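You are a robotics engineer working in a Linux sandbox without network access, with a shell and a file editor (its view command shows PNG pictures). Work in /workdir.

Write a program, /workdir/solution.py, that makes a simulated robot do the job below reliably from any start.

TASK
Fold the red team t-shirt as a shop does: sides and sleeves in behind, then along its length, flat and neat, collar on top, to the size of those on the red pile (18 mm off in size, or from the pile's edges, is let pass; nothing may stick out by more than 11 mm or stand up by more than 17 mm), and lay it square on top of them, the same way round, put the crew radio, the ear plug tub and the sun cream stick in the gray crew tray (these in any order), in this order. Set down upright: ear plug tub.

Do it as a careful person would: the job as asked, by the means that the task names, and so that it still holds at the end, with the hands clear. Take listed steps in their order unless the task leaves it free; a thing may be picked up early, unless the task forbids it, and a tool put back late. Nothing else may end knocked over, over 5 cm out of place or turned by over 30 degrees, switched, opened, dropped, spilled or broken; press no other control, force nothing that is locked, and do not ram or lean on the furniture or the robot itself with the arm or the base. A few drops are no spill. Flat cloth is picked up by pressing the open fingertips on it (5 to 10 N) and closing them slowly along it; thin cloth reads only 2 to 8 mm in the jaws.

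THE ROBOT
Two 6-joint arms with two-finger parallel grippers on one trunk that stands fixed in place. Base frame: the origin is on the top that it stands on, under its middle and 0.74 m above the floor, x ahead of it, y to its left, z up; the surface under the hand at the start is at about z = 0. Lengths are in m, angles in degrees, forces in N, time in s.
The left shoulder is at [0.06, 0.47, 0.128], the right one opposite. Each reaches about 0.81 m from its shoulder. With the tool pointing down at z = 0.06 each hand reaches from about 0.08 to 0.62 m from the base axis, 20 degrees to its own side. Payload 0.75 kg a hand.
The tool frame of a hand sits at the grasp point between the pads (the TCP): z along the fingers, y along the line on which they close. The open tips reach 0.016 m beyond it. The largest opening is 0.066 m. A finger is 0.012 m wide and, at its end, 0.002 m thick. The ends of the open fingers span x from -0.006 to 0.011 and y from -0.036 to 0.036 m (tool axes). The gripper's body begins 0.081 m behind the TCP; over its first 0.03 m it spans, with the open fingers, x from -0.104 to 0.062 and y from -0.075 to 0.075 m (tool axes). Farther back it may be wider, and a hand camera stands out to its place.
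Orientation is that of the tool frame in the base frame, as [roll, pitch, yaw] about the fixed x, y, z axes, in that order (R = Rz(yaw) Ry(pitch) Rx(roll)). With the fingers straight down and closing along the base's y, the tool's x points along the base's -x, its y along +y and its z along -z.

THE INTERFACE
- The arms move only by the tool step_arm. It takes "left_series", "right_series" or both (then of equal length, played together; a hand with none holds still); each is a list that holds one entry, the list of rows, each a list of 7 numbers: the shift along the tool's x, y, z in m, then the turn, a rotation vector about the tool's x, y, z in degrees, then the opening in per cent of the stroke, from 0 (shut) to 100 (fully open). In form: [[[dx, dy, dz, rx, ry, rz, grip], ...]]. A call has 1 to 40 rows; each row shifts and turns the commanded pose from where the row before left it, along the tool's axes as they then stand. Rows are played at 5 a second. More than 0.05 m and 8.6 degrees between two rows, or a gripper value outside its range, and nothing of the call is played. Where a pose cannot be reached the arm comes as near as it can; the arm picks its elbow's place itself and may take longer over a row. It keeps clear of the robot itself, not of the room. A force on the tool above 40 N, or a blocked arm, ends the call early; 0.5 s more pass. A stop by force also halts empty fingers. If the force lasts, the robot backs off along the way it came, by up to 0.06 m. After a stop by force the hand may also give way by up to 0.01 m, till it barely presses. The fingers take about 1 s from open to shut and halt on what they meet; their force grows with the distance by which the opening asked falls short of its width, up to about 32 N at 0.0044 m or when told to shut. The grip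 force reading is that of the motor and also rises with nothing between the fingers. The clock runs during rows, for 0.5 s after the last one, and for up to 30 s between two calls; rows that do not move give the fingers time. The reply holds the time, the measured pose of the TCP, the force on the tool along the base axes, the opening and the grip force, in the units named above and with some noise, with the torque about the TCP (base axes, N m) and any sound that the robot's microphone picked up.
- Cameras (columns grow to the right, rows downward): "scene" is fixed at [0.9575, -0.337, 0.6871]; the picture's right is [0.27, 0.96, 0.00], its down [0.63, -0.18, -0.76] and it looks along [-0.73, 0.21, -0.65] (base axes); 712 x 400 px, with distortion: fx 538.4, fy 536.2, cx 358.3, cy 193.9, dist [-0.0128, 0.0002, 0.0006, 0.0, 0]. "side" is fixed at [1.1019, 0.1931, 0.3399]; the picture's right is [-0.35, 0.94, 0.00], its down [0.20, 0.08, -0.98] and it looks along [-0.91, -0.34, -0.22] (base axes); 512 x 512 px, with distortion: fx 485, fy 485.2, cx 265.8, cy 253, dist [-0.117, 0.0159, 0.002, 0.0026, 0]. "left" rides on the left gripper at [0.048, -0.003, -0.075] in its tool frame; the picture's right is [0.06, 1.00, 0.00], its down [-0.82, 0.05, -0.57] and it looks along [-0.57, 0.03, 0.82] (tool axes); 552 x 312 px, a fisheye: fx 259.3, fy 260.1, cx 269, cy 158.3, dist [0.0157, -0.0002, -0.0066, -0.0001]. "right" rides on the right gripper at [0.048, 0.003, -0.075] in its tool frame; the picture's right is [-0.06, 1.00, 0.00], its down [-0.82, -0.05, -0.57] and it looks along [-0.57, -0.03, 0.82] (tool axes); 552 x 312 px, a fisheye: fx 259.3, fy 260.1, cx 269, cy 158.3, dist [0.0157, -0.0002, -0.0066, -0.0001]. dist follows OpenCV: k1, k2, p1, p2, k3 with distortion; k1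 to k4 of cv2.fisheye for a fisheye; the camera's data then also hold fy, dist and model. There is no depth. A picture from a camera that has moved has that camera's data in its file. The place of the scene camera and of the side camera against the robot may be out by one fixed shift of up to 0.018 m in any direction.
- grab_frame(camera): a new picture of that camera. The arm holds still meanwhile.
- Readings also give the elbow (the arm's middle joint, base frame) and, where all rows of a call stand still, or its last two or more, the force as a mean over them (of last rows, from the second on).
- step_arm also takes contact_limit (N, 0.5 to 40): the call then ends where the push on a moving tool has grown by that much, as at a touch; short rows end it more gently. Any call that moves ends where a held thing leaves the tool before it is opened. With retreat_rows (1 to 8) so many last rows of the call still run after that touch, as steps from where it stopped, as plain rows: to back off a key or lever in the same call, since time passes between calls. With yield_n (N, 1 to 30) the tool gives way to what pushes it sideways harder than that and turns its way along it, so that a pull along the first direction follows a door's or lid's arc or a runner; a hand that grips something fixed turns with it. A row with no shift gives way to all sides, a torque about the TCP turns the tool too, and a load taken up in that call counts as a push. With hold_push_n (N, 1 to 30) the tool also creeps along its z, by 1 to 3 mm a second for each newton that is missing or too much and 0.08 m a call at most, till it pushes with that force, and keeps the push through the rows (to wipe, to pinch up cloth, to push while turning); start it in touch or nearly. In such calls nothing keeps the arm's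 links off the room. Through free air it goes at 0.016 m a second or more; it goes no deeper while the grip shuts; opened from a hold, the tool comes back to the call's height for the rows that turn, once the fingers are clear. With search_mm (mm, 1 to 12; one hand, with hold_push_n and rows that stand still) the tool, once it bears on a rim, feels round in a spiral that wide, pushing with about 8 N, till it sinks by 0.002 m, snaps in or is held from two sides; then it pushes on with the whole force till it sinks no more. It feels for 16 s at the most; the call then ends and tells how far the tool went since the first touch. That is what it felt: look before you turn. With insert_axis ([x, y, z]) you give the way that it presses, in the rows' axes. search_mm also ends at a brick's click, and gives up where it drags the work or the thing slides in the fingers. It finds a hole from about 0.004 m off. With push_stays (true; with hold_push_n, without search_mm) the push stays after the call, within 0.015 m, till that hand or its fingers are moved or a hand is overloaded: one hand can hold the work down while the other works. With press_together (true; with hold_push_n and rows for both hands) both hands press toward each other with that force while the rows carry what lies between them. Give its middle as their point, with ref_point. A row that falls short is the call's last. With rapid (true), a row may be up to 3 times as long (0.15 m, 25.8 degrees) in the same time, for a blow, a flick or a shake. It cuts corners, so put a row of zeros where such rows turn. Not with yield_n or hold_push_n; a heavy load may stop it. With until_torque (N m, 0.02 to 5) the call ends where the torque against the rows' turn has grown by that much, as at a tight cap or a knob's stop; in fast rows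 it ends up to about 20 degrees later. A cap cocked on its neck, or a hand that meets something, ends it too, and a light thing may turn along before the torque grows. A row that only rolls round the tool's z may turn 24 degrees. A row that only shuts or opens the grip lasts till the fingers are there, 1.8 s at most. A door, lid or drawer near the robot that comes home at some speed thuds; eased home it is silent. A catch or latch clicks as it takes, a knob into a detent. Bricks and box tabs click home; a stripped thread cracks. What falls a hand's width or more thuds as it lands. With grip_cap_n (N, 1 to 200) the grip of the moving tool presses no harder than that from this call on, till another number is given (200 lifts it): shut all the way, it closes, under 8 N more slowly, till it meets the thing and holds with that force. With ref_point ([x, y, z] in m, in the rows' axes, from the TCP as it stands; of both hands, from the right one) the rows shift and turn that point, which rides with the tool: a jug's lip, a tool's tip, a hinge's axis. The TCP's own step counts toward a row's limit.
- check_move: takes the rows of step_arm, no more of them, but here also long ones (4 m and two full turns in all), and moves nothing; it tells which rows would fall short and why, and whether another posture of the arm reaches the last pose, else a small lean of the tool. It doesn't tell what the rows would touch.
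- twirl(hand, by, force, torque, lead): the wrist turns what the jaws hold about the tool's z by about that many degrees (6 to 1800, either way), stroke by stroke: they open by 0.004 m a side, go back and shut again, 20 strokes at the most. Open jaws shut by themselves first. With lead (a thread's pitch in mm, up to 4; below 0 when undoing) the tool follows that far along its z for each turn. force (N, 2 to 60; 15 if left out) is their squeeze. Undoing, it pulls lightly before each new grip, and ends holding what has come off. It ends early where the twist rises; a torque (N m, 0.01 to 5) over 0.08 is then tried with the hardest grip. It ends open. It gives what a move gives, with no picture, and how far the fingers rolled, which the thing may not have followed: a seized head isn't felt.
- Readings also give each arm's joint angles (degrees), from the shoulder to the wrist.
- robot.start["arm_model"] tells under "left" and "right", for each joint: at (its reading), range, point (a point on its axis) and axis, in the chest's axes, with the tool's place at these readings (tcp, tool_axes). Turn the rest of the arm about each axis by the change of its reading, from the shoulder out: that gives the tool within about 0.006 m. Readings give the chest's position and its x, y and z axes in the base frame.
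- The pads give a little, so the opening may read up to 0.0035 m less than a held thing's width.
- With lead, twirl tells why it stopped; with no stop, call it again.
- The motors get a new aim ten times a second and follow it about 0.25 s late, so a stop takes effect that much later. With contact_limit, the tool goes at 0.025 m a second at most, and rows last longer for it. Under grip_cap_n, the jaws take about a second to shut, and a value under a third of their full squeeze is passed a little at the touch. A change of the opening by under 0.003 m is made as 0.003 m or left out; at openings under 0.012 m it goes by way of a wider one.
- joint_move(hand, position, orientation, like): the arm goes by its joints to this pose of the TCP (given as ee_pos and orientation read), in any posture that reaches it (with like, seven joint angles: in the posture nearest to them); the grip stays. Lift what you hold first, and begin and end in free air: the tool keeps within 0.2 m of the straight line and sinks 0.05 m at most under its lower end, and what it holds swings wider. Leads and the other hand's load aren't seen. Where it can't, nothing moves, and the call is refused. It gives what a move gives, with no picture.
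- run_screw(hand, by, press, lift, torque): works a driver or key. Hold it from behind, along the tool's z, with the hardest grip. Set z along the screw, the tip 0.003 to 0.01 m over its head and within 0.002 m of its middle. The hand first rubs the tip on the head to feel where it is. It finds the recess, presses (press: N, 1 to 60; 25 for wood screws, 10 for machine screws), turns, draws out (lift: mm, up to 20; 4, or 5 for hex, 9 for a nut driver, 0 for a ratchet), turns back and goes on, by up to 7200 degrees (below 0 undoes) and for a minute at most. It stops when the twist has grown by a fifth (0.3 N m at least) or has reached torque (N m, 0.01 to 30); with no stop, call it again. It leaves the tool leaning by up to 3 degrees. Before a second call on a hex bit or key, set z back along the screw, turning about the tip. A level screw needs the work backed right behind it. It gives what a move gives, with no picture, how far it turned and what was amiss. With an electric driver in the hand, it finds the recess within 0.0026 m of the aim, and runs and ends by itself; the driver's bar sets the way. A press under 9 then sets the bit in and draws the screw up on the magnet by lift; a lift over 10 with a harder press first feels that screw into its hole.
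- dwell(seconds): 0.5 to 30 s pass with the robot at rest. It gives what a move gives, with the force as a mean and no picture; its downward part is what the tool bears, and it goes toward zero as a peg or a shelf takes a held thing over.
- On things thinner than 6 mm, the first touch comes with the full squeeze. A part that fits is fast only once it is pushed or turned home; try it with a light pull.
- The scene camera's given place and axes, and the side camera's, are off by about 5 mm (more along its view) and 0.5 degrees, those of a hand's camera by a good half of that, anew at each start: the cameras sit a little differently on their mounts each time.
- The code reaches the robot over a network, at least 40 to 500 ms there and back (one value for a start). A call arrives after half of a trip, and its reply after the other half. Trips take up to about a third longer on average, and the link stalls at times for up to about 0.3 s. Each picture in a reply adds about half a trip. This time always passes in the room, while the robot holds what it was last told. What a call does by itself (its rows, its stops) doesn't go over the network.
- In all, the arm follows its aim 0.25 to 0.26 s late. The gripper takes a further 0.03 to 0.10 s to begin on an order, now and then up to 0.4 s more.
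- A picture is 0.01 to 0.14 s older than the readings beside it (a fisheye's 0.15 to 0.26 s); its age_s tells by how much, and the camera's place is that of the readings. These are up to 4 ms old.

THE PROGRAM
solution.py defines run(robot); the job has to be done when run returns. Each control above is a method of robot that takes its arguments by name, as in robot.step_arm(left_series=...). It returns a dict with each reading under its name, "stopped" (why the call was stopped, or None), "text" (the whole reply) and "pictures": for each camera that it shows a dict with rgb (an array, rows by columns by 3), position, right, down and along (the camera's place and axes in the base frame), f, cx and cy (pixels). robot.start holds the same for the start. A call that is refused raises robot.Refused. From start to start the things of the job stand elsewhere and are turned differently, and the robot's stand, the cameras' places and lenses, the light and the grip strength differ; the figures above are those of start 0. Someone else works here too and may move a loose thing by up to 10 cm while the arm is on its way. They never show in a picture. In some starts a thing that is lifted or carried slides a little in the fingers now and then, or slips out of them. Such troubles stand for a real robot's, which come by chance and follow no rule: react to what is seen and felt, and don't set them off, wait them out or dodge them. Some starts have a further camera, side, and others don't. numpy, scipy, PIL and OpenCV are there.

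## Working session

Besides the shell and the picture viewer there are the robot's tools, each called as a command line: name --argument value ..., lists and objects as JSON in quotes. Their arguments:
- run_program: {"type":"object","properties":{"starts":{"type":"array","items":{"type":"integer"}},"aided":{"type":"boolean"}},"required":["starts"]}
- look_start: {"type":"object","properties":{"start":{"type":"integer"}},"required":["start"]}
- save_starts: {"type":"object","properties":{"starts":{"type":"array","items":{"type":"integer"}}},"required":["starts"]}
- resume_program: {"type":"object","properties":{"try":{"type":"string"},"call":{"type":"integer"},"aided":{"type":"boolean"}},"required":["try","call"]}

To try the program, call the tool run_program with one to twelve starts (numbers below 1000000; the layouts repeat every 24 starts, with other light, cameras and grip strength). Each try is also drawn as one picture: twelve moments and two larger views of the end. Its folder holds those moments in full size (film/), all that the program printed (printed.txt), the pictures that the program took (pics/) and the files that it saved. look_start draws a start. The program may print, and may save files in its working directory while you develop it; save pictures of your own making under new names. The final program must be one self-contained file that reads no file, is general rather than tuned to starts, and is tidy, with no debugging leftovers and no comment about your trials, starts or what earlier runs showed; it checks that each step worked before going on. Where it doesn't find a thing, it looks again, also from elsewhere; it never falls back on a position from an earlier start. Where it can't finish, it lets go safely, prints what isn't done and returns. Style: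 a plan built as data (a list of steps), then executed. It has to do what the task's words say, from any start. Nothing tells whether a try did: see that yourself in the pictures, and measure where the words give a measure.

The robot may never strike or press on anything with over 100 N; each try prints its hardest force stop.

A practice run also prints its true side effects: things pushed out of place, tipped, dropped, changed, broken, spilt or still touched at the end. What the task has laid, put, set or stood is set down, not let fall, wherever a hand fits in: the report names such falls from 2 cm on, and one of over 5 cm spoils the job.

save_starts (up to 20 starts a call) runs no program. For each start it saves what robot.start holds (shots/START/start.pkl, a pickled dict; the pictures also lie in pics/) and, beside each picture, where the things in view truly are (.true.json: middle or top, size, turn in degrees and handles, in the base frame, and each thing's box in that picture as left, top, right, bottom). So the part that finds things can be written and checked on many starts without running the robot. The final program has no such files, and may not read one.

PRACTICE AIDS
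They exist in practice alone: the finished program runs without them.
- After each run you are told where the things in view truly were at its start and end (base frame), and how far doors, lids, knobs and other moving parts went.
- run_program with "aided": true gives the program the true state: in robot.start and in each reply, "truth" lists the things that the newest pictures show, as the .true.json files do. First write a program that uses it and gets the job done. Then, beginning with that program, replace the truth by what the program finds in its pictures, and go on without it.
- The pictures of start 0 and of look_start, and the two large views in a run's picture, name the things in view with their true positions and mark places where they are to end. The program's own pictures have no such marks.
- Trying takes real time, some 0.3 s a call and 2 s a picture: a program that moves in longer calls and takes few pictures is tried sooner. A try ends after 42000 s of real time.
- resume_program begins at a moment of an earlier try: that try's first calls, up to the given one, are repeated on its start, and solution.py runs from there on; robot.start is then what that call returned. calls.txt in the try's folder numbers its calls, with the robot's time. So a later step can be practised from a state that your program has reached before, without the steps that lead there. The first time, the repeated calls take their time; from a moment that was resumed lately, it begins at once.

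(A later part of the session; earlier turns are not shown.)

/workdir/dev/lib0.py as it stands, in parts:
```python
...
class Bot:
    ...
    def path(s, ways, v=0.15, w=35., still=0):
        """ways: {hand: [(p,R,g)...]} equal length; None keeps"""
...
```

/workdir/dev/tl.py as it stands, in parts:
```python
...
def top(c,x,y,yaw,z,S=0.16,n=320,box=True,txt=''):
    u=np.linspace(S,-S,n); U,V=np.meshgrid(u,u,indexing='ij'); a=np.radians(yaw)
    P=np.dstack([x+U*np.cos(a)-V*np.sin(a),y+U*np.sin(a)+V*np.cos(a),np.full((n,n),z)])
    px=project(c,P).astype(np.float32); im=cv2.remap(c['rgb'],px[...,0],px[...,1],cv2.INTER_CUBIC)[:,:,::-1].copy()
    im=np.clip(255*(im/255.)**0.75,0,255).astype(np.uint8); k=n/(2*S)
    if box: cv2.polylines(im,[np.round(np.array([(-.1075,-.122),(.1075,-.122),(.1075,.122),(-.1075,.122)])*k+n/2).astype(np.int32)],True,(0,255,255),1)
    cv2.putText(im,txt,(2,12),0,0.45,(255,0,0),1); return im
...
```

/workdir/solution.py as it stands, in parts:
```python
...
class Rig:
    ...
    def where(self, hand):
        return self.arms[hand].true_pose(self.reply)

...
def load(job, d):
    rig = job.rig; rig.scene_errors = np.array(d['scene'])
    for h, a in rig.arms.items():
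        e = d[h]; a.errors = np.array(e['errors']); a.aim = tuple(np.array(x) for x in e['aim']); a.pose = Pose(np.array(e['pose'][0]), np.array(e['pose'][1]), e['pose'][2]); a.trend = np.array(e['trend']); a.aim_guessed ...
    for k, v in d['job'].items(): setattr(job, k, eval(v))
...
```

```bash
cd /workdir; ls; ls runs | tail -20; grep STATE runs/154_*/log.txt; grep -E "STOP|Not done" runs/154_*/log.txt; cat dev/x_pat.py; cat dev/pav.py; cat dev/b.sh; cat dev/pat.sh
```

```text
__pycache__
dev
pics
runs
shots
solution.py
src
src_old1
src_old10
src_old11
src_old12
src_old13
src_old14
src_old15
src_old16
src_old17
src_old18
src_old19
src_old2
src_old20
src_old21
src_old3
src_old4
src_old5
src_old6
src_old7
src_old8
src_old9
start0
view
150_start643
150_start644
150_start645
150_start646
150_start647
151_start645
152_start645
153_start645
154_start577
154_start585
154_start607
154_start609
154_start611
154_start623
154_start630
154_start634
154_start639
154_start641
154_start645
154_start646
runs/154_start577/log.txt:STATE smooth neck [-100, 4] hem [[-111, -22], [-113, 19]] sleeves [[-33, -59], [-21, 60]] mid [13, 2] top 68 slab [[4, 1]]
runs/154_start577/log.txt:STATE in neck [-100, 4] hem [[-111, -22], [-113, 19]] sleeves [[-33, -59], [-21, 60]] mid [13, 2] top 71 slab [[4, 1]] tips [[-69, 95, 47], [-71, -96, 46]]
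runs/154_start577/log.txt:STATE in neck [-100, 4] hem [[-111, -22], [-114, 18]] sleeves [[-34, -60], [-21, 59]] mid [13, 1] top 77 slab [[4, 1]] tips [[-37, 96, 46], [-39, -96, 46]]
runs/154_start577/log.txt:STATE pat neck [-100, 4] hem [[-111, -23], [-114, 17]] sleeves [[-34, -60], [-22, 59]] mid [12, 2] top 72 slab [[4, 1]]
runs/154_start577/log.txt:STATE again neck [-100, 4] hem [[-111, -23], [-114, 17]] sleeves [[-34, -60], [-22, 59]] mid [13, 1] top 69 slab [[4, 1]]
runs/154_start585/log.txt:STATE smooth neck [-99, 3] hem [[-109, -40], [-107, 20]] sleeves [[-29, -59], [-20, 56]] mid [14, 2] top 68 slab [[-1, 2]]
runs/154_start585/log.txt:STATE in neck [-99, 3] hem [[-110, -39], [-107, 20]] sleeves [[-28, -58], [-20, 56]] mid [14, 2] top 74 slab [[-1, 2]] tips [[-71, 96, 43], [-70, -95, 45]]
runs/154_start585/log.txt:STATE in neck [-99, 3] hem [[-110, -39], [-107, 20]] sleeves [[-29, -59], [-20, 56]] mid [14, 2] top 74 slab [[-1, 2]] tips [[-37, 97, 44], [-36, -95, 45]]
runs/154_start585/log.txt:STATE pat neck [-100, 3] hem [[-110, -39], [-107, 20]] sleeves [[-29, -59], [-20, 56]] mid [14, 2] top 69 slab [[-1, 2]]
runs/154_start585/log.txt:STATE again neck [-100, 3] hem [[-110, -39], [-107, 20]] sleeves [[-29, -59], [-20, 56]] mid [14, 1] top 67 slab [[-1, 2]]
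runs/154_start607/log.txt:STATE smooth neck [-99, -11] hem [[-107, -46], [-120, 27]] sleeves [[-20, -56], [-16, 61]] mid [13, -5] top 73 slab [[0, -4]]
runs/154_start607/log.txt:STATE in neck [-99, -10] hem [[-107, -45], [-120, 27]] sleeves [[-20, -55], [-16, 61]] mid [13, -5] top 77 slab [[0, -4]] tips [[-72, 95, 45], [-71, -96, 46]]
runs/154_start607/log.txt:STATE in neck [-99, -10] hem [[-107, -45], [-120, 27]] sleeves [[-21, -55], [-16, 61]] mid [13, -5] top 80 slab [[0, -5]] tips [[-39, 95, 45], [-38, -97, 45]]
runs/154_start607/log.txt:STATE pat neck [-101, -11] hem [[-108, -46], [-121, 25]] sleeves [[-22, -56], [-18, 60]] mid [12, -6] top 78 slab [[-1, -6]]
runs/154_start607/log.txt:STATE again neck [-101, -12] hem [[-109, -47], [-121, 26]] sleeves [[-22, -56], [-17, 60]] mid [12, -6] top 73 slab [[-1, -6]]
runs/154_start609/log.txt:STATE smooth neck [-100, -17] hem [[-115, -57], [-127, 25]] sleeves [[-25, -66], [-29, 57]] mid [8, -3] top 71 slab [[-1, 3]]
runs/154_start609/log.txt:STATE in neck [-99, -14] hem [[-114, -52], [-126, 28]] sleeves [[-25, -62], [-28, 59]] mid [9, -1] top 81 slab [[0, 4]] tips [[-72, 94, 46], [-67, -97, 46]]
runs/154_start609/log.txt:STATE in neck [-99, -13] hem [[-115, -48], [-126, 28]] sleeves [[-26, -62], [-28, 59]] mid [9, 0] top 79 slab [[0, 4]] tips [[-41, 96, 47], [-37, -97, 46]]
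runs/154_start609/log.txt:STATE pat neck [-100, -12] hem [[-116, -48], [-126, 28]] sleeves [[-27, -63], [-28, 59]] mid [8, -1] top 74 slab [[0, 4]]
runs/154_start609/log.txt:STATE again neck [-99, -18] hem [[-114, -52], [-126, 28]] sleeves [[-25, -67], [-28, 57]] mid [9, -3] top 71 slab [[0, 4]]
runs/154_start611/log.txt:STATE smooth neck [-96, 15] hem [[-124, -47], [-119, 35]] sleeves [[-33, -51], [-15, 66]] mid [12, 7] top 71 slab [[-1, 3]]
runs/154_start611/log.txt:STATE in neck [-96, 14] hem [[-123, -47], [-119, 35]] sleeves [[-32, -51], [-15, 64]] mid [12, 6] top 75 slab [[0, 2]] tips [[-67, 96, 47], [-70, -96, 45]]
runs/154_start611/log.txt:STATE in neck [-96, 14] hem [[-123, -46], [-119, 33]] sleeves [[-32, -51], [-15, 64]] mid [12, 5] top 77 slab [[0, 2]] tips [[-35, 95, 47], [-39, -96, 47]]
runs/154_start611/log.txt:STATE pat neck [-96, 14] hem [[-123, -46], [-119, 34]] sleeves [[-33, -51], [-15, 65]] mid [12, 6] top 73 slab [[0, 2]]
runs/154_start611/log.txt:STATE again neck [-96, 15] hem [[-124, -48], [-119, 34]] sleeves [[-33, -52], [-15, 65]] mid [12, 6] top 71 slab [[0, 2]]
runs/154_start623/log.txt:STATE smooth neck [-95, 12] hem [[-112, -50], [-111, 34]] sleeves [[-26, -65], [-17, 63]] mid [16, 3] top 69 slab [[7, 3]]
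runs/154_start623/log.txt:STATE in neck [-95, 12] hem [[-114, -50], [-110, 34]] sleeves [[-26, -64], [-17, 62]] mid [16, 3] top 73 slab [[7, 3]] tips [[-69, 96, 46], [-70, -96, 46]]
runs/154_start623/log.txt:STATE in neck [-95, 12] hem [[-114, -49], [-111, 33]] sleeves [[-26, -64], [-17, 62]] mid [16, 4] top 75 slab [[7, 3]] tips [[-39, 98, 43], [-38, -94, 47]]
runs/154_start623/log.txt:STATE pat neck [-95, 12] hem [[-114, -50], [-111, 33]] sleeves [[-26, -65], [-17, 63]] mid [16, 3] top 70 slab [[7, 3]]
runs/154_start623/log.txt:STATE again neck [-96, 11] hem [[-114, -50], [-111, 33]] sleeves [[-26, -65], [-17, 63]] mid [16, 3] top 68 slab [[7, 3]]
runs/154_start630/log.txt:STATE smooth neck [-106, -18] hem [[-129, -72], [-131, 13]] sleeves [[-37, -61], [-31, 50]] mid [1, -7] top 75 slab [[1, 2]]
runs/154_start630/log.txt:STATE in neck [-106, -18] hem [[-129, -70], [-131, 13]] sleeves [[-37, -60], [-30, 50]] mid [1, -6] top 77 slab [[1, 2]] tips [[-71, 94, 45], [-69, -95, 47]]
runs/154_start630/log.txt:STATE in neck [-106, -17] hem [[-129, -67], [-131, 13]] sleeves [[-37, -60], [-30, 50]] mid [1, -6] top 83 slab [[1, 2]] tips [[-38, 94, 45], [-37, -96, 46]]
runs/154_start630/log.txt:STATE pat neck [-106, -17] hem [[-129, -67], [-131, 13]] sleeves [[-38, -60], [-31, 50]] mid [0, -8] top 75 slab [[1, 2]]
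runs/154_start630/log.txt:STATE again neck [-106, -19] hem [[-129, -67], [-131, 13]] sleeves [[-38, -61], [-31, 50]] mid [0, -9] top 74 slab [[1, 2]]
runs/154_start634/log.txt:STATE smooth neck [-106, 4] hem [[-115, -53], [-112, 34]] sleeves [[-26, -62], [-24, 60]] mid [11, 4] top 68 slab [[-2, 3]]
runs/154_start634/log.txt:STATE in neck [-106, 4] hem [[-115, -53], [-112, 34]] sleeves [[-26, -61], [-24, 60]] mid [11, 4] top 74 slab [[-2, 3]] tips [[-69, 95, 47], [-70, -96, 45]]
runs/154_start634/log.txt:STATE in neck [-106, 4] hem [[-115, -51], [-112, 33]] sleeves [[-26, -61], [-24, 60]] mid [11, 4] top 75 slab [[-2, 3]] tips [[-38, 95, 46], [-38, -97, 45]]
runs/154_start634/log.txt:STATE pat neck [-106, 4] hem [[-116, -51], [-112, 34]] sleeves [[-26, -61], [-24, 60]] mid [11, 4] top 70 slab [[-2, 3]]
runs/154_start634/log.txt:STATE again neck [-106, 4] hem [[-115, -51], [-112, 34]] sleeves [[-26, -61], [-24, 60]] mid [11, 4] top 68 slab [[-2, 3]]
runs/154_start639/log.txt:STATE smooth neck [-110, -9] hem [[-125, -39], [-113, 7]] sleeves [[-44, -60], [-25, 37]] mid [2, 2] top 71 slab [[-3, 2]]
runs/154_start639/log.txt:STATE in neck [-111, -8] hem [[-125, -38], [-113, 7]] sleeves [[-43, -60], [-25, 37]] mid [2, 2] top 76 slab [[-3, 2]] tips [[-70, 94, 44], [-71, -96, 44]]
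runs/154_start639/log.txt:STATE in neck [-111, -8] hem [[-125, -36], [-113, 7]] sleeves [[-44, -59], [-25, 36]] mid [2, 3] top 76 slab [[-3, 2]] tips [[-38, 94, 45], [-39, -95, 45]]
runs/154_start639/log.txt:STATE pat neck [-112, -8] hem [[-126, -38], [-114, 6]] sleeves [[-45, -61], [-26, 36]] mid [1, 1] top 72 slab [[-4, 1]]
runs/154_start639/log.txt:STATE again neck [-112, -12] hem [[-126, -39], [-114, 6]] sleeves [[-44, -61], [-26, 36]] mid [1, 0] top 71 slab [[-4, 1]]
runs/154_start641/log.txt:STATE smooth neck [-101, -12] hem [[-116, -81], [-118, 17]] sleeves [[-26, -70], [-28, 39]] mid [10, -9] top 75 slab [[1, -5]]
runs/154_start641/log.txt:STATE in neck [-101, -11] hem [[-116, -75], [-118, 17]] sleeves [[-25, -70], [-28, 39]] mid [11, -8] top 80 slab [[1, -5]] tips [[-71, 95, 45], [-71, -97, 46]]
runs/154_start641/log.txt:STATE in neck [-101, -11] hem [[-115, -72], [-118, 17]] sleeves [[-25, -69], [-28, 39]] mid [10, -8] top 83 slab [[1, -5]] tips [[-39, 95, 44], [-39, -97, 46]]
runs/154_start641/log.txt:STATE pat neck [-101, -11] hem [[-115, -73], [-119, 16]] sleeves [[-26, -70], [-29, 39]] mid [10, -9] top 76 slab [[1, -5]]
runs/154_start641/log.txt:STATE again neck [-101, -14] hem [[-116, -79], [-119, 16]] sleeves [[-26, -71], [-29, 39]] mid [10, -10] top 73 slab [[1, -5]]
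runs/154_start645/log.txt:STATE smooth neck [-100, 19] hem [[-115, -46], [-113, 36]] sleeves [[-38, -44], [-23, 50]] mid [12, 6] top 72 slab [[2, 2]]
runs/154_start645/log.txt:STATE in neck [-100, 19] hem [[-115, -45], [-113, 35]] sleeves [[-38, -44], [-23, 49]] mid [12, 6] top 77 slab [[2, 2]] tips [[-69, 96, 45], [-72, -95, 46]]
runs/154_start645/log.txt:STATE in neck [-101, 19] hem [[-116, -46], [-114, 34]] sleeves [[-39, -44], [-24, 49]] mid [12, 5] top 79 slab [[2, 2]] tips [[-37, 96, 45], [-38, -95, 46]]
runs/154_start645/log.txt:STATE pat neck [-101, 19] hem [[-116, -46], [-114, 34]] sleeves [[-39, -45], [-24, 49]] mid [12, 6] top 74 slab [[2, 2]]
runs/154_start645/log.txt:STATE again neck [-101, 18] hem [[-116, -46], [-114, 35]] sleeves [[-39, -45], [-24, 49]] mid [12, 6] top 71 slab [[2, 2]]
runs/154_start646/log.txt:STATE smooth neck [-109, -17] hem [[-112, -55], [-121, 17]] sleeves [[-32, -74], [-28, 46]] mid [5, -8] top 79 slab [[4, -3]]
runs/154_start646/log.txt:STATE in neck [-109, -17] hem [[-112, -54], [-121, 17]] sleeves [[-31, -73], [-28, 46]] mid [6, -7] top 79 slab [[4, -3]] tips [[-70, 94, 45], [-70, -97, 46]]
runs/154_start646/log.txt:STATE in neck [-109, -17] hem [[-112, -53], [-121, 17]] sleeves [[-31, -72], [-28, 46]] mid [5, -7] top 80 slab [[4, -3]] tips [[-38, 93, 44], [-38, -95, 47]]
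runs/154_start646/log.txt:STATE pat neck [-109, -17] hem [[-113, -53], [-121, 17]] sleeves [[-32, -74], [-29, 46]] mid [5, -8] top 79 slab [[4, -3]]
runs/154_start646/log.txt:STATE again neck [-109, -17] hem [[-113, -53], [-121, 17]] sleeves [[-32, -74], [-29, 46]] mid [5, -8] top 80 slab [[4, -3]]
runs/154_start577/log.txt:   STOP 125 step_arm stopped in row 7 (left hand): the held thing left the tool; the commanded pose is now the measured one | time_s: 223.6 left_ee_pos: [0.3227, 0.1117, 0.0223] left_orientation: [180.0, 33.2, 90.3] left_ft_force: [-0.4, 0.5, 2.8] left_wrist_torque: [0.05, -0.04, 0.02] left_width: 0.0192 left_grip_force: 0.9 left_joint angles: [43.5, 17.1, 0.0, 116.8, 49.2, 31.5, -85.8] left_elbow: [0.165, 0.3701, 0.3969] 
runs/154_start611/log.txt:   STOP 80 step_arm stopped in row 9 (left hand): the held thing left the tool; the commanded pose is now the measured one | time_s: 143.7 left_ee_pos: [0.3379, 0.1137, 0.025] left_orientation: [178.9, 35.4, 88.6] left_ft_force: [1.1, 0.5, 3.4] left_wrist_torque: [0.05, -0.04, -0.02] left_width: 0.0152 left_grip_force: 0.1 left_joint angles: [41.0, 18.1, 0.0, 115.5, 53.1, 32.8, -92.5] left_elbow: [0.1731, 0.372, 0.3949] r
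runs/154_start623/log.txt:   STOP 86 step_arm stopped in row 9 (left hand): the held thing left the tool; the commanded pose is now the measured one | time_s: 150.5 left_ee_pos: [0.3335, 0.1215, 0.0209] left_orientation: [176.2, 34.0, 87.6] left_ft_force: [-2.2, 0.9, 1.9] left_wrist_torque: [0.04, -0.11, 0.07] left_width: 0.0155 left_grip_force: 0.2 left_joint angles: [41.8, 16.7, 0.0, 118.3, 52.4, 29.4, -92.8] left_elbow: [0.167, 0.375, 0.398] ri
runs/154_start623/log.txt:   STOP 134 step_arm stopped in row 7 (left hand): the held thing left the tool; the commanded pose is now the measured one | time_s: 259.1 left_ee_pos: [0.3215, 0.1236, 0.0234] left_orientation: [177.0, 33.7, 85.5] left_ft_force: [-1.1, 0.6, 4.6] left_wrist_torque: [0.07, -0.07, 0.07] left_width: 0.0192 left_grip_force: 1.3 left_joint angles: [42.2, 15.5, 0.0, 119.4, 51.8, 31.1, -93.5] left_elbow: [0.162, 0.3779, 0.4012] 
runs/154_start630/log.txt:   STOP 80 step_arm stopped in row 9 (right hand): the held thing left the tool; the commanded pose is now the measured one | time_s: 130.7 left_ee_pos: [0.3351, 0.1182, 0.0194] left_orientation: [176.8, 33.5, 87.8] left_ft_force: [0.3, 0.5, 4.1] left_wrist_torque: [0.05, 0.15, -0.15] left_width: 0.0138 left_grip_force: 0.8 left_joint angles: [42.0, 17.5, 0.0, 117.0, 50.6, 30.0, -90.7] left_elbow: [0.1691, 0.3721, 0.3961] 
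runs/154_start634/log.txt:   STOP 80 step_arm stopped in row 9 (left hand): the held thing left the tool; the commanded pose is now the measured one | time_s: 160.4 left_ee_pos: [0.3309, 0.1186, 0.0182] left_orientation: [-177.7, 33.0, 94.1] left_ft_force: [-0.1, 0.8, 3.3] left_wrist_torque: [-0.03, 0.18, -0.04] left_width: 0.0151 left_grip_force: 0.1 left_joint angles: [41.8, 17.9, 0.0, 116.3, 49.4, 32.3, -84.3] left_elbow: [0.171, 0.371, 0.3951]
runs/154_start641/log.txt:   STOP 80 step_arm stopped in row 9 (right hand): the held thing left the tool; the commanded pose is now the measured one | time_s: 118.3 left_ee_pos: [0.3377, 0.1125, 0.0241] left_orientation: [178.7, 35.2, 90.8] left_ft_force: [-0.4, 0.9, 3.7] left_wrist_torque: [-0.01, 0.19, -0.07] left_width: 0.0156 left_grip_force: 0.4 left_joint angles: [41.8, 17.7, 0.0, 116.3, 53.1, 30.6, -90.2] left_elbow: [0.17, 0.3708, 0.3958] 
runs/154_start641/log.txt:   STOP 133 step_arm stopped in row 7 (left hand): the held thing left the tool; the commanded pose is now the measured one | time_s: 231.2 left_ee_pos: [0.3133, 0.1163, 0.0274] left_orientation: [-179.9, 34.8, 92.8] left_ft_force: [-1.3, 0.4, 2.5] left_wrist_torque: [-0.05, -0.08, 0.13] left_width: 0.0191 left_grip_force: 0.9 left_joint angles: [44.1, 14.5, 0.0, 120.4, 53.5, 29.0, -87.4] left_elbow: [0.1549, 0.3779, 0.404
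runs/154_start645/log.txt:   STOP 80 step_arm stopped in row 9 (left hand): the held thing left the tool; the commanded pose is now the measured one | time_s: 124.5 left_ee_pos: [0.3319, 0.1161, 0.019] left_orientation: [-176.7, 33.6, 94.1] left_ft_force: [-1.4, 1.1, 2.9] left_wrist_torque: [0.07, -0.17, 0.04] left_width: 0.0146 left_grip_force: 0.9 left_joint angles: [41.4, 18.5, 0.0, 115.5, 50.6, 33.6, -85.6] left_elbow: [0.1742, 0.3699, 0.3942]

def state(job, tag, pics=True):
    rig = job.rig
    if pics:
        look_from(rig, {h: Pose(job.pile.at(-0.15, 0.11 * a.side, 0.2), tool_axes(job.pile.yaw), STROKE) for h, a in rig.arms.items()})
        for c in VIEWS[-2:]: c['tag'] = tag; c['pile'] = astuple(job.pile.shifted(-PILE_OFFSET))
    rig.look('scene'); M = rig.robot.merged; p = job.pile.shifted(-PILE_OFFSET); t = M['red team t-shirt', False]; own = np.array(t['own_corners'])
    print(tag, 'neck', mm(p.to_own(np.array(t['neck']))), 'hem', mm(p.to_own(own[:2])), 'sleeves', mm(p.to_own(own[2:])), 'mid', mm(p.to_own(np.array(t['centre']))), 'top', mm(t['top_z']),
          'slab', [mm(p.to_own(np.array(x['centre']))) for k, x in M.items() if 'folded' in k[0] and k[1]],
          *([] if pics else ['tips', [mm([*p.to_own(rig.where(h).tip), rig.where(h).tip[2]]) for h in HANDS]]))
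def pat(job, u, v, z=0.043, lean=10, opening=STROKE):
    rig, f = job.rig, job.pile.shifted(-PILE_OFFSET)
    way = [{h: Pose(f.at(u, a.side * w, z + r), tool_axes(f.yaw - 90 * a.side, lean), opening) for h, a in rig.arms.items()}
           for w, r in ((0.145, 0.08), (0.145, 0), (v, 0), (0.14, 0), (0.145, 0.08))]
    rig.move(in_turn(way[:2]), speed=TRAVEL); rig.move(in_turn(way[2:3]), speed=0.06, rest=1); state(job, 'in', False)
    rig.move(in_turn(way[3:]), speed=0.15)
def shove(job, side, v, zs, u=-0.06, z=0.045, lean=10, times=1, v0=0.04):
    rig, f = job.rig, job.pile.shifted(-PILE_OFFSET); a, b = HANDS[::side]
    A = lambda w, r: Pose(f.at(u, side * w, z + r), tool_axes(f.yaw - 90 * side, lean), STROKE)
    B = lambda w, r: Pose(f.at(u, -side * w, zs + r), tool_axes(f.yaw + 90 * side, 38), 0.06)
    rig.move({a: [A(.145, .08), A(.145, 0)], b: [B(v0, .065), B(v0, .03)]}, speed=TRAVEL)
    rig.move({a: [A(v, 0)]}, speed=0.06); state(job, 'in', False)
    for i in range(times):
        rig.move({b: [B(v0, .025), B(v0, 0), B(.135, 0), B(.14, .03)]}, speed=0.08); state(job, 'stroked', False)
    rig.move({a: [A(.14, 0), A(.145, .08)], b: [B(.15, .05), B(.17, .065)]}, speed=0.15)
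def run(robot):
    _wrap()
    s = STATES[min(STATES, key=lambda t: abs(t - robot.start['time_s']))]; print(s['name'])
    rig = Rig(Counted(robot, 0)); job = Job(rig); rig.scene_errors = np.array(s['scene'])
    for h, e in zip(HANDS, s['errors']):
        a = rig.arms[h]; a.errors = np.array(e); rig.resume_from_reading(a); rig.jump(h, a.rest_pose)
    job.pile = Frame(*s['pile']); job.shirt = on_pile(Shirt(job.pile, .244, {1: FOLDED_EDGE, -1: FOLDED_EDGE}), job.pile)
    try: state(job, 'start'); exec(TRIAL)
    finally: pickle.dump(VIEWS, open('v.pkl', 'wb'))
import sys,glob,pickle,cv2,numpy as np; sys.path.insert(0,'/workdir/dev')
from tl import top
V=pickle.load(open(glob.glob(f'/workdir/runs/{sys.argv[1]}_*/v.pkl')[0],'rb')); T=[c for c in V if 'tag' in c]; ims=[]
for a,b in zip(T[::2],T[1::2]):
    A,B=[top(c,*c['pile'],.058,n=480,txt=c['tag']) for c in (a,b)]; im=np.hstack([A[:,:240],B[:,240:]]); ims.append(im)
    red=(im[...,2]>1.25*im[...,1].astype(float))&(im[...,2]>45); red=cv2.morphologyEx(red.astype(np.uint8),cv2.MORPH_OPEN,np.ones((3,3)))>0
    print(a['tag'],[[int((240-np.where(r[i:j].any(0))[0][0])/1.5) for i,j in ((300,430),(180,300),(57,180))] for r in (red,red[:,::-1])])
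while len(ims)%4 and len(ims)>4: ims.append(0*ims[0])
cv2.imwrite('/workdir/view/a.png',np.vstack([np.hstack(ims[i:i+4]) for i in range(0,len(ims),4)]))
#!/bin/bash
# b.sh 'settings' [checkpoint.json] [extra.py]
cd /workdir
cat src/[0-9]*.py dev/runner.py > solution.py
if [ -n "$2" ]; then echo "CK = json.loads(r'''$(cat $2)''')" >> solution.py; python3 -c "import json;print('resume at call',json.load(open('$2'))['call'])"; fi
echo "$1" >> solution.py
if [ -n "$3" ]; then cat $3 >> solution.py; fi
python3 -m py_compile solution.py; date
#!/bin/bash
cd /workdir; { cat src/[0-9]*.py dev/runner.py dev/x_pat.py; python3 -c "import pickle;print('STATES =',{k:v for k,v in pickle.load(open('dev/states.pkl','rb')).items() if v['name']>'145'})"; echo "TRIAL='''$1'''"; } > solution.py; python3 -m py_compile solution.py; date
```

```bash
cd /workdir; wc src/*.py; cat src/60_pile.py; cat src/9*.py
```

```text
   27    92   630 src/00_head.py
   81   397  3145 src/10_geometry.py
  209  1264 10950 src/20_arm.py
  206  1196 10401 src/30_vision.py
  177   984  8497 src/40_calibrate.py
  172  1263  9670 src/50_fold.py
  277  1963 14972 src/60_pile.py
  340  1894 15870 src/70_tray.py
   35   231  1683 src/80_plan.py
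   33   110  1114 src/90_run.py
 1557  9394 76932 total
# ---------------------------------------------------------------- the pile
# The pile stands where only the left hand reaches. It is pushed to where both do, and back afterwards.

PILE_OUTLINE = prism([(-0.111, 0.092), (-0.088, 0.102), (0.02, 0.102), (0.110, 0.091), (0.116, 0.018), (0.106, -0.098),
                      (-0.04, -0.107), (-0.090, -0.106), (-0.100, -0.091), (-0.119, -0.091)], 0.008, 0.031)
PILE_HEIGHT = 0.041
PILE_OFFSET = 0.005             # of its outline's origin beyond the middle of its top
PILE_GAP = 0.031                # left between the shirt's fold and the pile
# A face to push on: the way in which that moves the pile, how far from its middle the fingertips then are,
# how far they may be to one side, how far before it they come down, and how far they clear the table.
# Higher up they climb the pile's sloping sides.
Face = namedtuple("Face", "way depth leeway gap clearance")
LEFT_FACE, RIGHT_FACE = Face(-93, 0.104, 0.05, 0.02, 0.002), Face(95, 0.101, 0.075, 0.02, 0.002)
NEAR_FACE, FAR_FACE = Face(0, 0.122, 0.05, 0.02, 0.0035), Face(178, 0.127, 0.05, 0.03, 0.002)
# A push: its length, the way's bend (1/m) at its start and end, and by how many degrees the way slants to the face.
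Push = namedtuple("Push", "length first last slant")
PUSH_STATIONS = 10
LONGEST_PUSH = 0.12             # between two looks
HANDOVER = Frame(0.45, 0.35, 0)     # the end of the lane along which the left hand's reach begins before the right one's ends
TURNING_ARM = 0.011             # a push this far beside the middle bends the pile's way by 1/m
STRAY_TURN = np.radians(8)      # a push that has to be made beside its best place ends when it has turned the pile this much
TIP_CORNERS = np.array([-0.002, 0.0085])        # along the tool's x
PILE_LOOKS = [(0.26, 0.45, 0.28, 0), (0.28, 0.28, 0.28, -10), (0.32, 0.58, 0.26, 10)]


def look_over(rig, frame, hand="left"):
    """A picture with all of the pile in it."""
    way = frame.at(0, 0) - rig.arms[hand].shoulder
    yaw, far = np.degrees(np.arctan2(way[1], way[0])), np.clip(np.hypot(*way[:2]) - 0.36, 0, 0.25)
    tip = frame.at(0, 0, 0.28 - 0.12 * far) - (0.08 + 0.36 * far) * heading(yaw)
    return look_from(rig, {hand: Pose(tip, tool_axes(yaw, 92 * far - 15), STROKE)})


def on_pile(shirt, pile):
    """The shirt as it would lie square on the pile."""
    return replace(shirt, frame=pile.shifted(-PILE_OFFSET - shirt.length / 2), level=PILE_HEIGHT)


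def fit_pile(job, views, guess):
    """Fit the pile's frame, by the shirt's outline once that lies on top."""
    if not job.shirt.level:
        return fit_place(views, RED, PILE_OUTLINE, guess)
    fit = fit_shirt(views, on_pile(job.shirt, guess))
    return fit._replace(values=fit.values.frame.shifted(PILE_OFFSET + fit.values.length / 2))


def find_pile(job):
    """Look down on the pile where it is thought to be, or else search for it."""
    rig = job.rig
    taken = [] if job.shirt.level else [job.shirt.outline()]
    for look in [None] * bool(job.pile) + PILE_LOOKS:
        guess = job.pile
        if look:
            views = look_from(rig, {"left": Pose(np.array(look[:3]), tool_axes(look[3], -10), STROKE)})
            guess, score = match_outline(views, RED, PILE_OUTLINE, range(-45, 46, 5), taken)
            if score < 0.45:
                continue
        fit = fit_pile(job, look_over(rig, guess), guess)
        if fit.seen > 0.45:
            job.pile = fit.values
            return job.pile
    raise Failed("the pile is not to be seen")


def note_pile(job):
    job.pile_home = find_pile(job)
    job.rig.park(["left"])


def pushed_along(pile, face, push):
    """The frames through which a push on one face moves the pile."""
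    share = np.linspace(0, 1, PUSH_STATIONS + 1)
    yaws = pile.yaw + np.degrees(push.length * (push.first * share + (push.last - push.first) * share ** 2 / 2))
    way = np.radians((yaws[1:] + yaws[:-1]) / 2 + face.way + push.slant)
    x, y = np.cumsum(np.c_[[pile.x, pile.y], np.stack([np.cos(way), np.sin(way)]) * push.length / PUSH_STATIONS], 1)
    return [Frame(*values) for values in zip(x, y, yaws)]


def plan_push(pile, face, cost):
    """The push whose frames have the least cost, the shorter and straighter the better."""
    def effort(values):
        push = Push(*values)
        crookedness = (push.first ** 2 + push.last ** 2) / 4 + push.slant ** 2 / 25
        return cost(pushed_along(pile, face, push)) + push.length * (1 + crookedness)

    bends = (-3, -1, 1, 3)
    starts = [(length, first, last, 1) for length in np.arange(0.02, 0.55, 0.04) for first in bends for last in bends]
    bounds = [(0, 0.55), (-4, 4), (-4, 4), (-7, 7)]
    return Push(*optimize.minimize(effort, min(starts, key=effort), bounds=bounds, method="L-BFGS-B").x)


def at_face(job, hand, face, pile, aside, gap=0.0):
    """The pose with both open fingertips at the foot of a face, or None if that is out of reach."""
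    arm, yaw = job.rig.arms[hand], pile.yaw + face.way
    foot = pile.at(0, 0, face.clearance + job.push_lift) - (face.depth + gap) * heading(yaw) - aside * heading(yaw + 90)
    best_lean = 18 if face is LEFT_FACE and not job.shirt.level else 28
    for lean in sorted(range(8, 51, 2), key=lambda lean: abs(lean - best_lean)):
        axes = tool_axes(yaw - 180, -lean) if face is FAR_FACE else tool_axes(yaw, lean)
        pose = Pose(foot - min(TIP_CORNERS * axes[2, 0]) * UP, axes, STROKE)
        if arm.reaches(pose):
            return pose
    return None


def pushing_way(job, face, push):
    """The hand that gets farther with a push and its poses, from just before the face on. None if neither reaches."""
    frames = pushed_along(job.pile, face, push)
    best_aside = TURNING_ARM * (push.first + push.last) / 2 + face.depth * np.tan(np.radians(push.slant))
    asides = np.clip([best_aside, *np.linspace(-0.08, 0.08, 9)], -face.leeway, face.leeway)
    for aside in sorted(asides, key=lambda aside: abs(aside - best_aside)):
        stray = np.linspace(0, push.length, len(frames)) * abs(aside - best_aside) / TURNING_ARM
        stations = frames[:max(3, np.sum(stray <= STRAY_TURN))]
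        ways = {hand: list(takewhile(bool, [at_face(job, hand, face, frames[0], aside, face.gap)]
                                     + [at_face(job, hand, face, frame, aside) for frame in stations])) for hand in HANDS}
        hand = max(HANDS, key=lambda hand: len(ways[hand]))
        if len(ways[hand]) > 3:
            return hand, ways[hand]
    return None


def push_pile(job, face, push, longest=LONGEST_PUSH):
    """Do the first part of a push and look where the pile has got to."""
    rig, share = job.rig, min(1, longest / max(push.length, 0.001))
    push = push._replace(length=share * push.length + job.push_extra, last=push.first + share * (push.last - push.first))
    frames, found = pushed_along(job.pile, face, push), pushing_way(job, face, push)
    if not found:
        raise Failed("no hand reaches the side of the pile")
    hand, (start, *way) = found
    if hand == "right":
        rig.park(["left"])
    approach = [start._replace(tip=start.tip + rise * UP) for rise in (0.12, 0.03)]
    stop = rig.play(rig.route({hand: approach}, speed=0.2)) or rig.play(rig.route({hand: [start] + way}, speed=0.08))
    tip = rig.where(hand).tip
    caught = stop and np.linalg.norm(tip - start.tip) < face.gap + 0.03
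    job.push_lift = min(job.push_lift + 0.002, 0.006) if caught else 0
    job.pile = frames[min(range(len(way)), key=lambda i: np.linalg.norm(way[i].tip - tip))]
    back = -0.02 * heading(job.pile.yaw + face.way)
    rig.move({hand: [Pose(tip + back + 0.008 * UP), Pose(tip + back + 0.12 * UP)]}, speed=0.2)
    if hand == "right" or stop:
        rig.park([hand])
    fell_short = off_by(find_pile(job), frames[0], 0.002, 0.002, 1) < 1 and not stop
    job.push_extra = min(job.push_extra + 0.006, 0.018) if fell_short else 0


def fetch_pile(job):
    """Push the pile round the gathered shirt till it stands in line with it, just beyond its fold."""
    shirt = job.shirt
    job.pile_home = find_pile(job)
    goal = shirt.frame.shifted(shirt.length + PILE_GAP + 0.118)
    keep_clear = points_along(shirt.outline()[:, :2], 40)

    def crowding(frames):
        room = min((np.abs(pile.to_own(keep_clear)) - [0.118, 0.105]).max(1).min() for pile in frames[2::2])
        return (max(0, PILE_GAP - 0.007 - room) / 0.003) ** 2

    def toward(goal, *passes):
        return lambda frames: off_by(frames[-1], goal, *passes) + crowding(frames)

    corner = Frame(*goal.at(0.004, 0.265)[:2], goal.yaw + 4)
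    for _ in range(16):
        along, aside = goal.to_own(job.pile.at(0, 0))
        if along < 0.045 and abs(aside) < 0.008 and abs(job.pile.yaw - goal.yaw) < 4.5:
            return job.rig.park(["left"])
        if aside > 0.285:
            face, cost = LEFT_FACE, toward(corner, 0.04, 0.005, 4)
        elif aside > 0.22 and along < -0.005:
            face, cost = NEAR_FACE, toward(corner, 0.005, 0.03, 3)
        else:
            face, cost = LEFT_FACE if aside > 0 else RIGHT_FACE, toward(goal, 0.012, 0.004, 2)
        push_pile(job, face, plan_push(job.pile, face, cost))
    raise Failed("the pile does not get in line with the shirt")


# The fold's way onto the pile, one point a row: along the pile from its middle, and the height.
# A flatter climb shoves the pile's top shirt along, and a steeper one lets the side folds fall open.
LAYING_STROKE = [(-0.152, 0.035), (-0.143, 0.062), (-0.128, 0.098), (-0.108, 0.14), (-0.083, 0.19), (-0.06, 0.237),
                 (-0.01, 0.212), (0.04, 0.168), (0.072, 0.125), (0.09, 0.092), (0.099, 0.074), (0.103, 0.06)]
GRIP_SLANT = 1.1                # of the line on which the fold is pinched, so that both halves hang in line from it
LETTERS_TO_GRIP = 0.066         # from the print's small letters to that line


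def check_on_pile(job, tolerance):
    """Look down on both sides of the shirt; its edges have to be this near to the pile's.

    From these places both ends look nearer than they are, for the pile's foot shows and the fold is round.
    """
    views = look_from(job.rig, {hand: Pose(job.pile.at(-0.15, 0.11 * arm.side, 0.2), tool_axes(job.pile.yaw), STROKE)
                                for hand, arm in job.rig.arms.items()})
    job.rig.park()
    fit = fit_shirt(views, job.shirt)
    job.shirt = fit.values
    corners = job.pile.shifted(-PILE_OFFSET - 0.01).to_own(job.shirt.outline())
    if fit.seen < 0.5 or np.abs(np.r_[corners.max(0), -corners.min(0)] - [0.122, 0.1075] * 2).max() > tolerance:
        raise Failed("the shirt does not lie square on the pile")


def top_shirt_shift(job):
    """How far the pile's top shirt has been shoved along, by its far corners as the hands above them see them."""
    shifts, seen = np.arange(0, 0.04, 0.001), []
    for hand, arm in job.rig.arms.items():
        view = job.rig.look(hand)
        line = [[job.pile.at(0.109 + shift, 0.078 * arm.side, PILE_HEIGHT - 0.008) for shift in shifts]]
        seen.append(np.max(shifts * (view.sample(view.mask(RED), line) > 0.5)))
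    return np.mean(seen)


def lay_on_pile(job):
    """Draw the fold up over the pile to its far edge. The near edge smooths out the lower half."""
    rig, shirt, pile = job.rig, job.shirt, job.pile
    room = shirt.frame.to_own(pile.at(-NEAR_FACE.depth, 0))[0]
    line = replace(shirt.frame.shifted(shirt.length - 0.014), yaw=shirt.frame.yaw + GRIP_SLANT)
    line = set_by_print(job, line, 0.028, LETTERS_TO_GRIP, np.minimum((-0.003, 0.007), room - shirt.length - 0.012))
    pinch(job, across(rig, line, 0, CLOTH_Z + 0.004), 0.04)
    carry(rig, [across(rig, pile, along, z, 0.002) for along, z in LAYING_STROKE], rapid=True, speed=0.7, turn_speed=100)
    # Where the top shirt has slid, follow it most of the way, for the one under it has stayed.
    shift = top_shirt_shift(job) - 0.005
    if shift > 0.002:
        job.pile, (along, z) = pile.shifted(shift), LAYING_STROKE[-1]
        carry(rig, [across(rig, pile, along + share * shift, z + rise, 0.002)
                    for share, rise in ((0.5, 0.006), (1, 0))], speed=0.08)
    leave_fold(rig, heading(pile.yaw))
    job.shirt = on_pile(replace(shirt, edges=dict.fromkeys(shirt.edges, FOLDED_EDGE), skew=0), job.pile)
    check_on_pile(job, 0.035)


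def smooth_shirt(job):
    """Stroke outward over both ends with the open fingertips, which lays down side folds that stand up."""
    rig, frame, z = job.rig, job.shirt.frame, PILE_HEIGHT + 0.024
    for u in (0.068, 0.19):
        way = [{hand: Pose(frame.at(u, arm.side * v, z + rise), tool_axes(frame.yaw - 90 * arm.side, 38), 0.06)
                for hand, arm in rig.arms.items()}
               for v, rise in ((0.06, 0.065), (0.06, 0.01), (0.06, 0), (0.135, 0), (0.17, 0.065))]
        rig.move(in_turn(way[:2]), speed=TRAVEL)
        rig.move(in_turn(way[2:4]), speed=0.08)
        rig.move(in_turn(way[4:]), speed=TRAVEL)
    rig.park()
    check_on_pile(job, 0.018)


def handover_push(job):
    """The push along the lane to where the left hand reaches the pile's right face. None if it does so now."""
    pile = job.pile
    beyond_reach = [way for way in np.arange(0, HANDOVER.y - pile.y, 0.01)
                    if not at_face(job, "left", RIGHT_FACE, pile.shifted(0, way), 0, RIGHT_FACE.gap)]
    if not beyond_reach:
        return None
    length = min(max(beyond_reach) + 0.04, LONGEST_PUSH)
    bend = np.clip(np.radians(HANDOVER.yaw - pile.yaw) / length, -4, 1.5)
    course = np.degrees(np.arctan2(0.2, HANDOVER.x - pile.x) - bend * length / 2)
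    return Push(length, bend, bend, np.clip(course - pile.yaw - RIGHT_FACE.way, 0, 12))


def return_pile(job):
    home = job.pile_home

    def cost(frames):
        return off_by(frames[-1], home, 0.008, 0.008, 4)

    for _ in range(20):
        if off_by(job.pile, home, 0.011, 0.011, 5) < 1:
            break
        face, push = RIGHT_FACE, handover_push(job)
        if not push:
            # The near face lies under the shirt's loose ends, so it is pushed only where there is need.
            faces = [RIGHT_FACE, FAR_FACE, LEFT_FACE] + [NEAR_FACE] * int(home.to_own(job.pile.at(0, 0))[0] < -0.025)
            choices = [(face, plan_push(job.pile, face, cost)) for face in faces]
            face, push = min((choice for choice in choices if pushing_way(job, *choice)), default=(RIGHT_FACE, Push(0, 0, 0, 0)),
                             key=lambda choice: cost(pushed_along(job.pile, *choice)))
            if cost(pushed_along(job.pile, face, push)) > cost([job.pile]) - 0.8:
                break
        # Close to the robot no hand gets at the near face, so the pile must not be pushed too far in.
        push_pile(job, face, push, max(0.025, 0.7 * push.length) if face is FAR_FACE else LONGEST_PUSH)
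    job.rig.park(["left"])
    if np.hypot(job.pile.x - home.x, job.pile.y - home.y) > 0.04 or abs(job.pile.yaw - home.yaw) > 25:
        raise Failed("the pile is not back in its place")


def let_go(rig):
    """Lower what the hands hold, open them and bring them clear."""
    for hand, arm in rig.arms.items():
        try:
            if arm.pose.opening == 0 and rig.width(hand) >= CLOTH_IN_JAWS:
                rig.play(rig.route({hand: [Pose(arm.pose.tip * [1, 1, 0] + 0.01 * UP)]}, speed=0.05), contact_limit=12)
            raise_hand(rig, hand)
            rig.jump(hand, arm.rest_pose)
        except (Failed, rig.robot.Refused) as trouble:
            print(f"The {hand} hand could not be brought clear: {trouble}")


def perform(job, step, tries=3):
    try:
        step.action(job, *step.arguments)
    except Moved:
        if tries == 1:
            raise
        perform(job, step, tries - 1)


def run(robot):
    job, done = Job(Rig(robot)), {None}
    for step in PLAN:
        if step.needs not in done:
            print(f"Not done: {step.what}")
            continue
        try:
            perform(job, step)
            done.add(step.name)
        except (Failed, robot.Refused) as trouble:
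            print(f"Not done: {step.what} ({trouble})")
            let_go(job.rig)
```

```bash
cd /workdir; cat src/[0-9]*.py > solution.py; cat > dev/pav2.py <<'E'
import sys,glob,pickle,cv2,numpy as np; sys.path.insert(0,'/workdir/dev')
from tl import top
rows=[]
for d in sorted(glob.glob(f'/workdir/runs/{sys.argv[1]}_*')):
    V=pickle.load(open(d+'/smooth.pkl','rb'))
    if isinstance(V,dict): V=V.get('views',V)
    T=[c for c in V if 'tag' in c]; ims=[]; out=[]
    for a,b in zip(T[::2],T[1::2]):
        A,B=[top(c,*c['pile'],.058,n=480,txt=d[-3:]+c['tag']) for c in (a,b)]; im=np.hstack([A[:,:240],B[:,240:]]); ims.append(im)
        red=(im[...,2]>1.25*im[...,1].astype(float))&(im[...,2]>45); red=cv2.morphologyEx(red.astype(np.uint8),cv2.MORPH_OPEN,np.ones((3,3)))>0
        out.append((a['tag'],[[int((240-np.where(r[i:j].any(0))[0][0])/1.5) for i,j in ((300,430),(180,300),(57,180))] for r in (red,red[:,::-1])]))
    print(d[-3:],*out); rows.append(ims)
sel=[r for r,d in zip(rows,sorted(glob.glob(f'/workdir/runs/{sys.argv[1]}_*'))) if d[-3:] in sys.argv[2:]]
if sel: cv2.imwrite('/workdir/view/a.png',np.vstack([np.hstack([r[k] for r in sel]) for k in range(2)]))
E
python3 dev/pav2.py 154 630 639 641 645
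```

```text
577 ('smooth', [[106, 105, 99], [106, 104, 96]]) ('pat', [[105, 105, 98], [106, 102, 97]]) ('again', [[104, 104, 98], [106, 104, 97]])
585 ('smooth', [[105, 105, 100], [107, 104, 100]]) ('pat', [[105, 105, 99], [106, 102, 100]]) ('again', [[105, 105, 99], [106, 104, 100]])
607 ('smooth', [[104, 104, 96], [114, 107, 95]]) ('pat', [[104, 104, 96], [107, 104, 96]]) ('again', [[104, 104, 96], [107, 105, 96]])
609 ('smooth', [[105, 105, 98], [120, 114, 101]]) ('pat', [[106, 105, 98], [110, 106, 100]]) ('again', [[106, 106, 98], [118, 115, 103]])
611 ('smooth', [[116, 113, 104], [104, 101, 95]]) ('pat', [[106, 105, 104], [105, 102, 95]]) ('again', [[114, 110, 104], [106, 102, 97]])
623 ('smooth', [[104, 104, 98], [107, 104, 94]]) ('pat', [[104, 104, 98], [105, 102, 94]]) ('again', [[104, 104, 97], [106, 103, 94]])
630 ('smooth', [[104, 104, 98], [119, 116, 105]]) ('pat', [[103, 103, 98], [118, 114, 103]]) ('again', [[103, 103, 98], [118, 116, 106]])
634 ('smooth', [[106, 104, 102], [107, 106, 103]]) ('pat', [[104, 104, 102], [105, 102, 103]]) ('again', [[104, 104, 102], [106, 104, 103]])
639 ('smooth', [[104, 104, 98], [111, 106, 95]]) ('pat', [[104, 104, 97], [106, 102, 95]]) ('again', [[103, 103, 96], [111, 107, 97]])
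641 ('smooth', [[106, 106, 104], [122, 118, 104]]) ('pat', [[106, 106, 104], [113, 107, 104]]) ('again', [[106, 106, 104], [118, 114, 105]])
645 ('smooth', [[115, 115, 106], [104, 101, 99]]) ('pat', [[106, 106, 106], [105, 101, 99]]) ('again', [[112, 112, 106], [105, 101, 100]])
646 ('smooth', [[104, 104, 97], [120, 116, 101]]) ('pat', [[104, 104, 97], [114, 107, 100]]) ('again', [[104, 104, 97], [116, 112, 102]])
```

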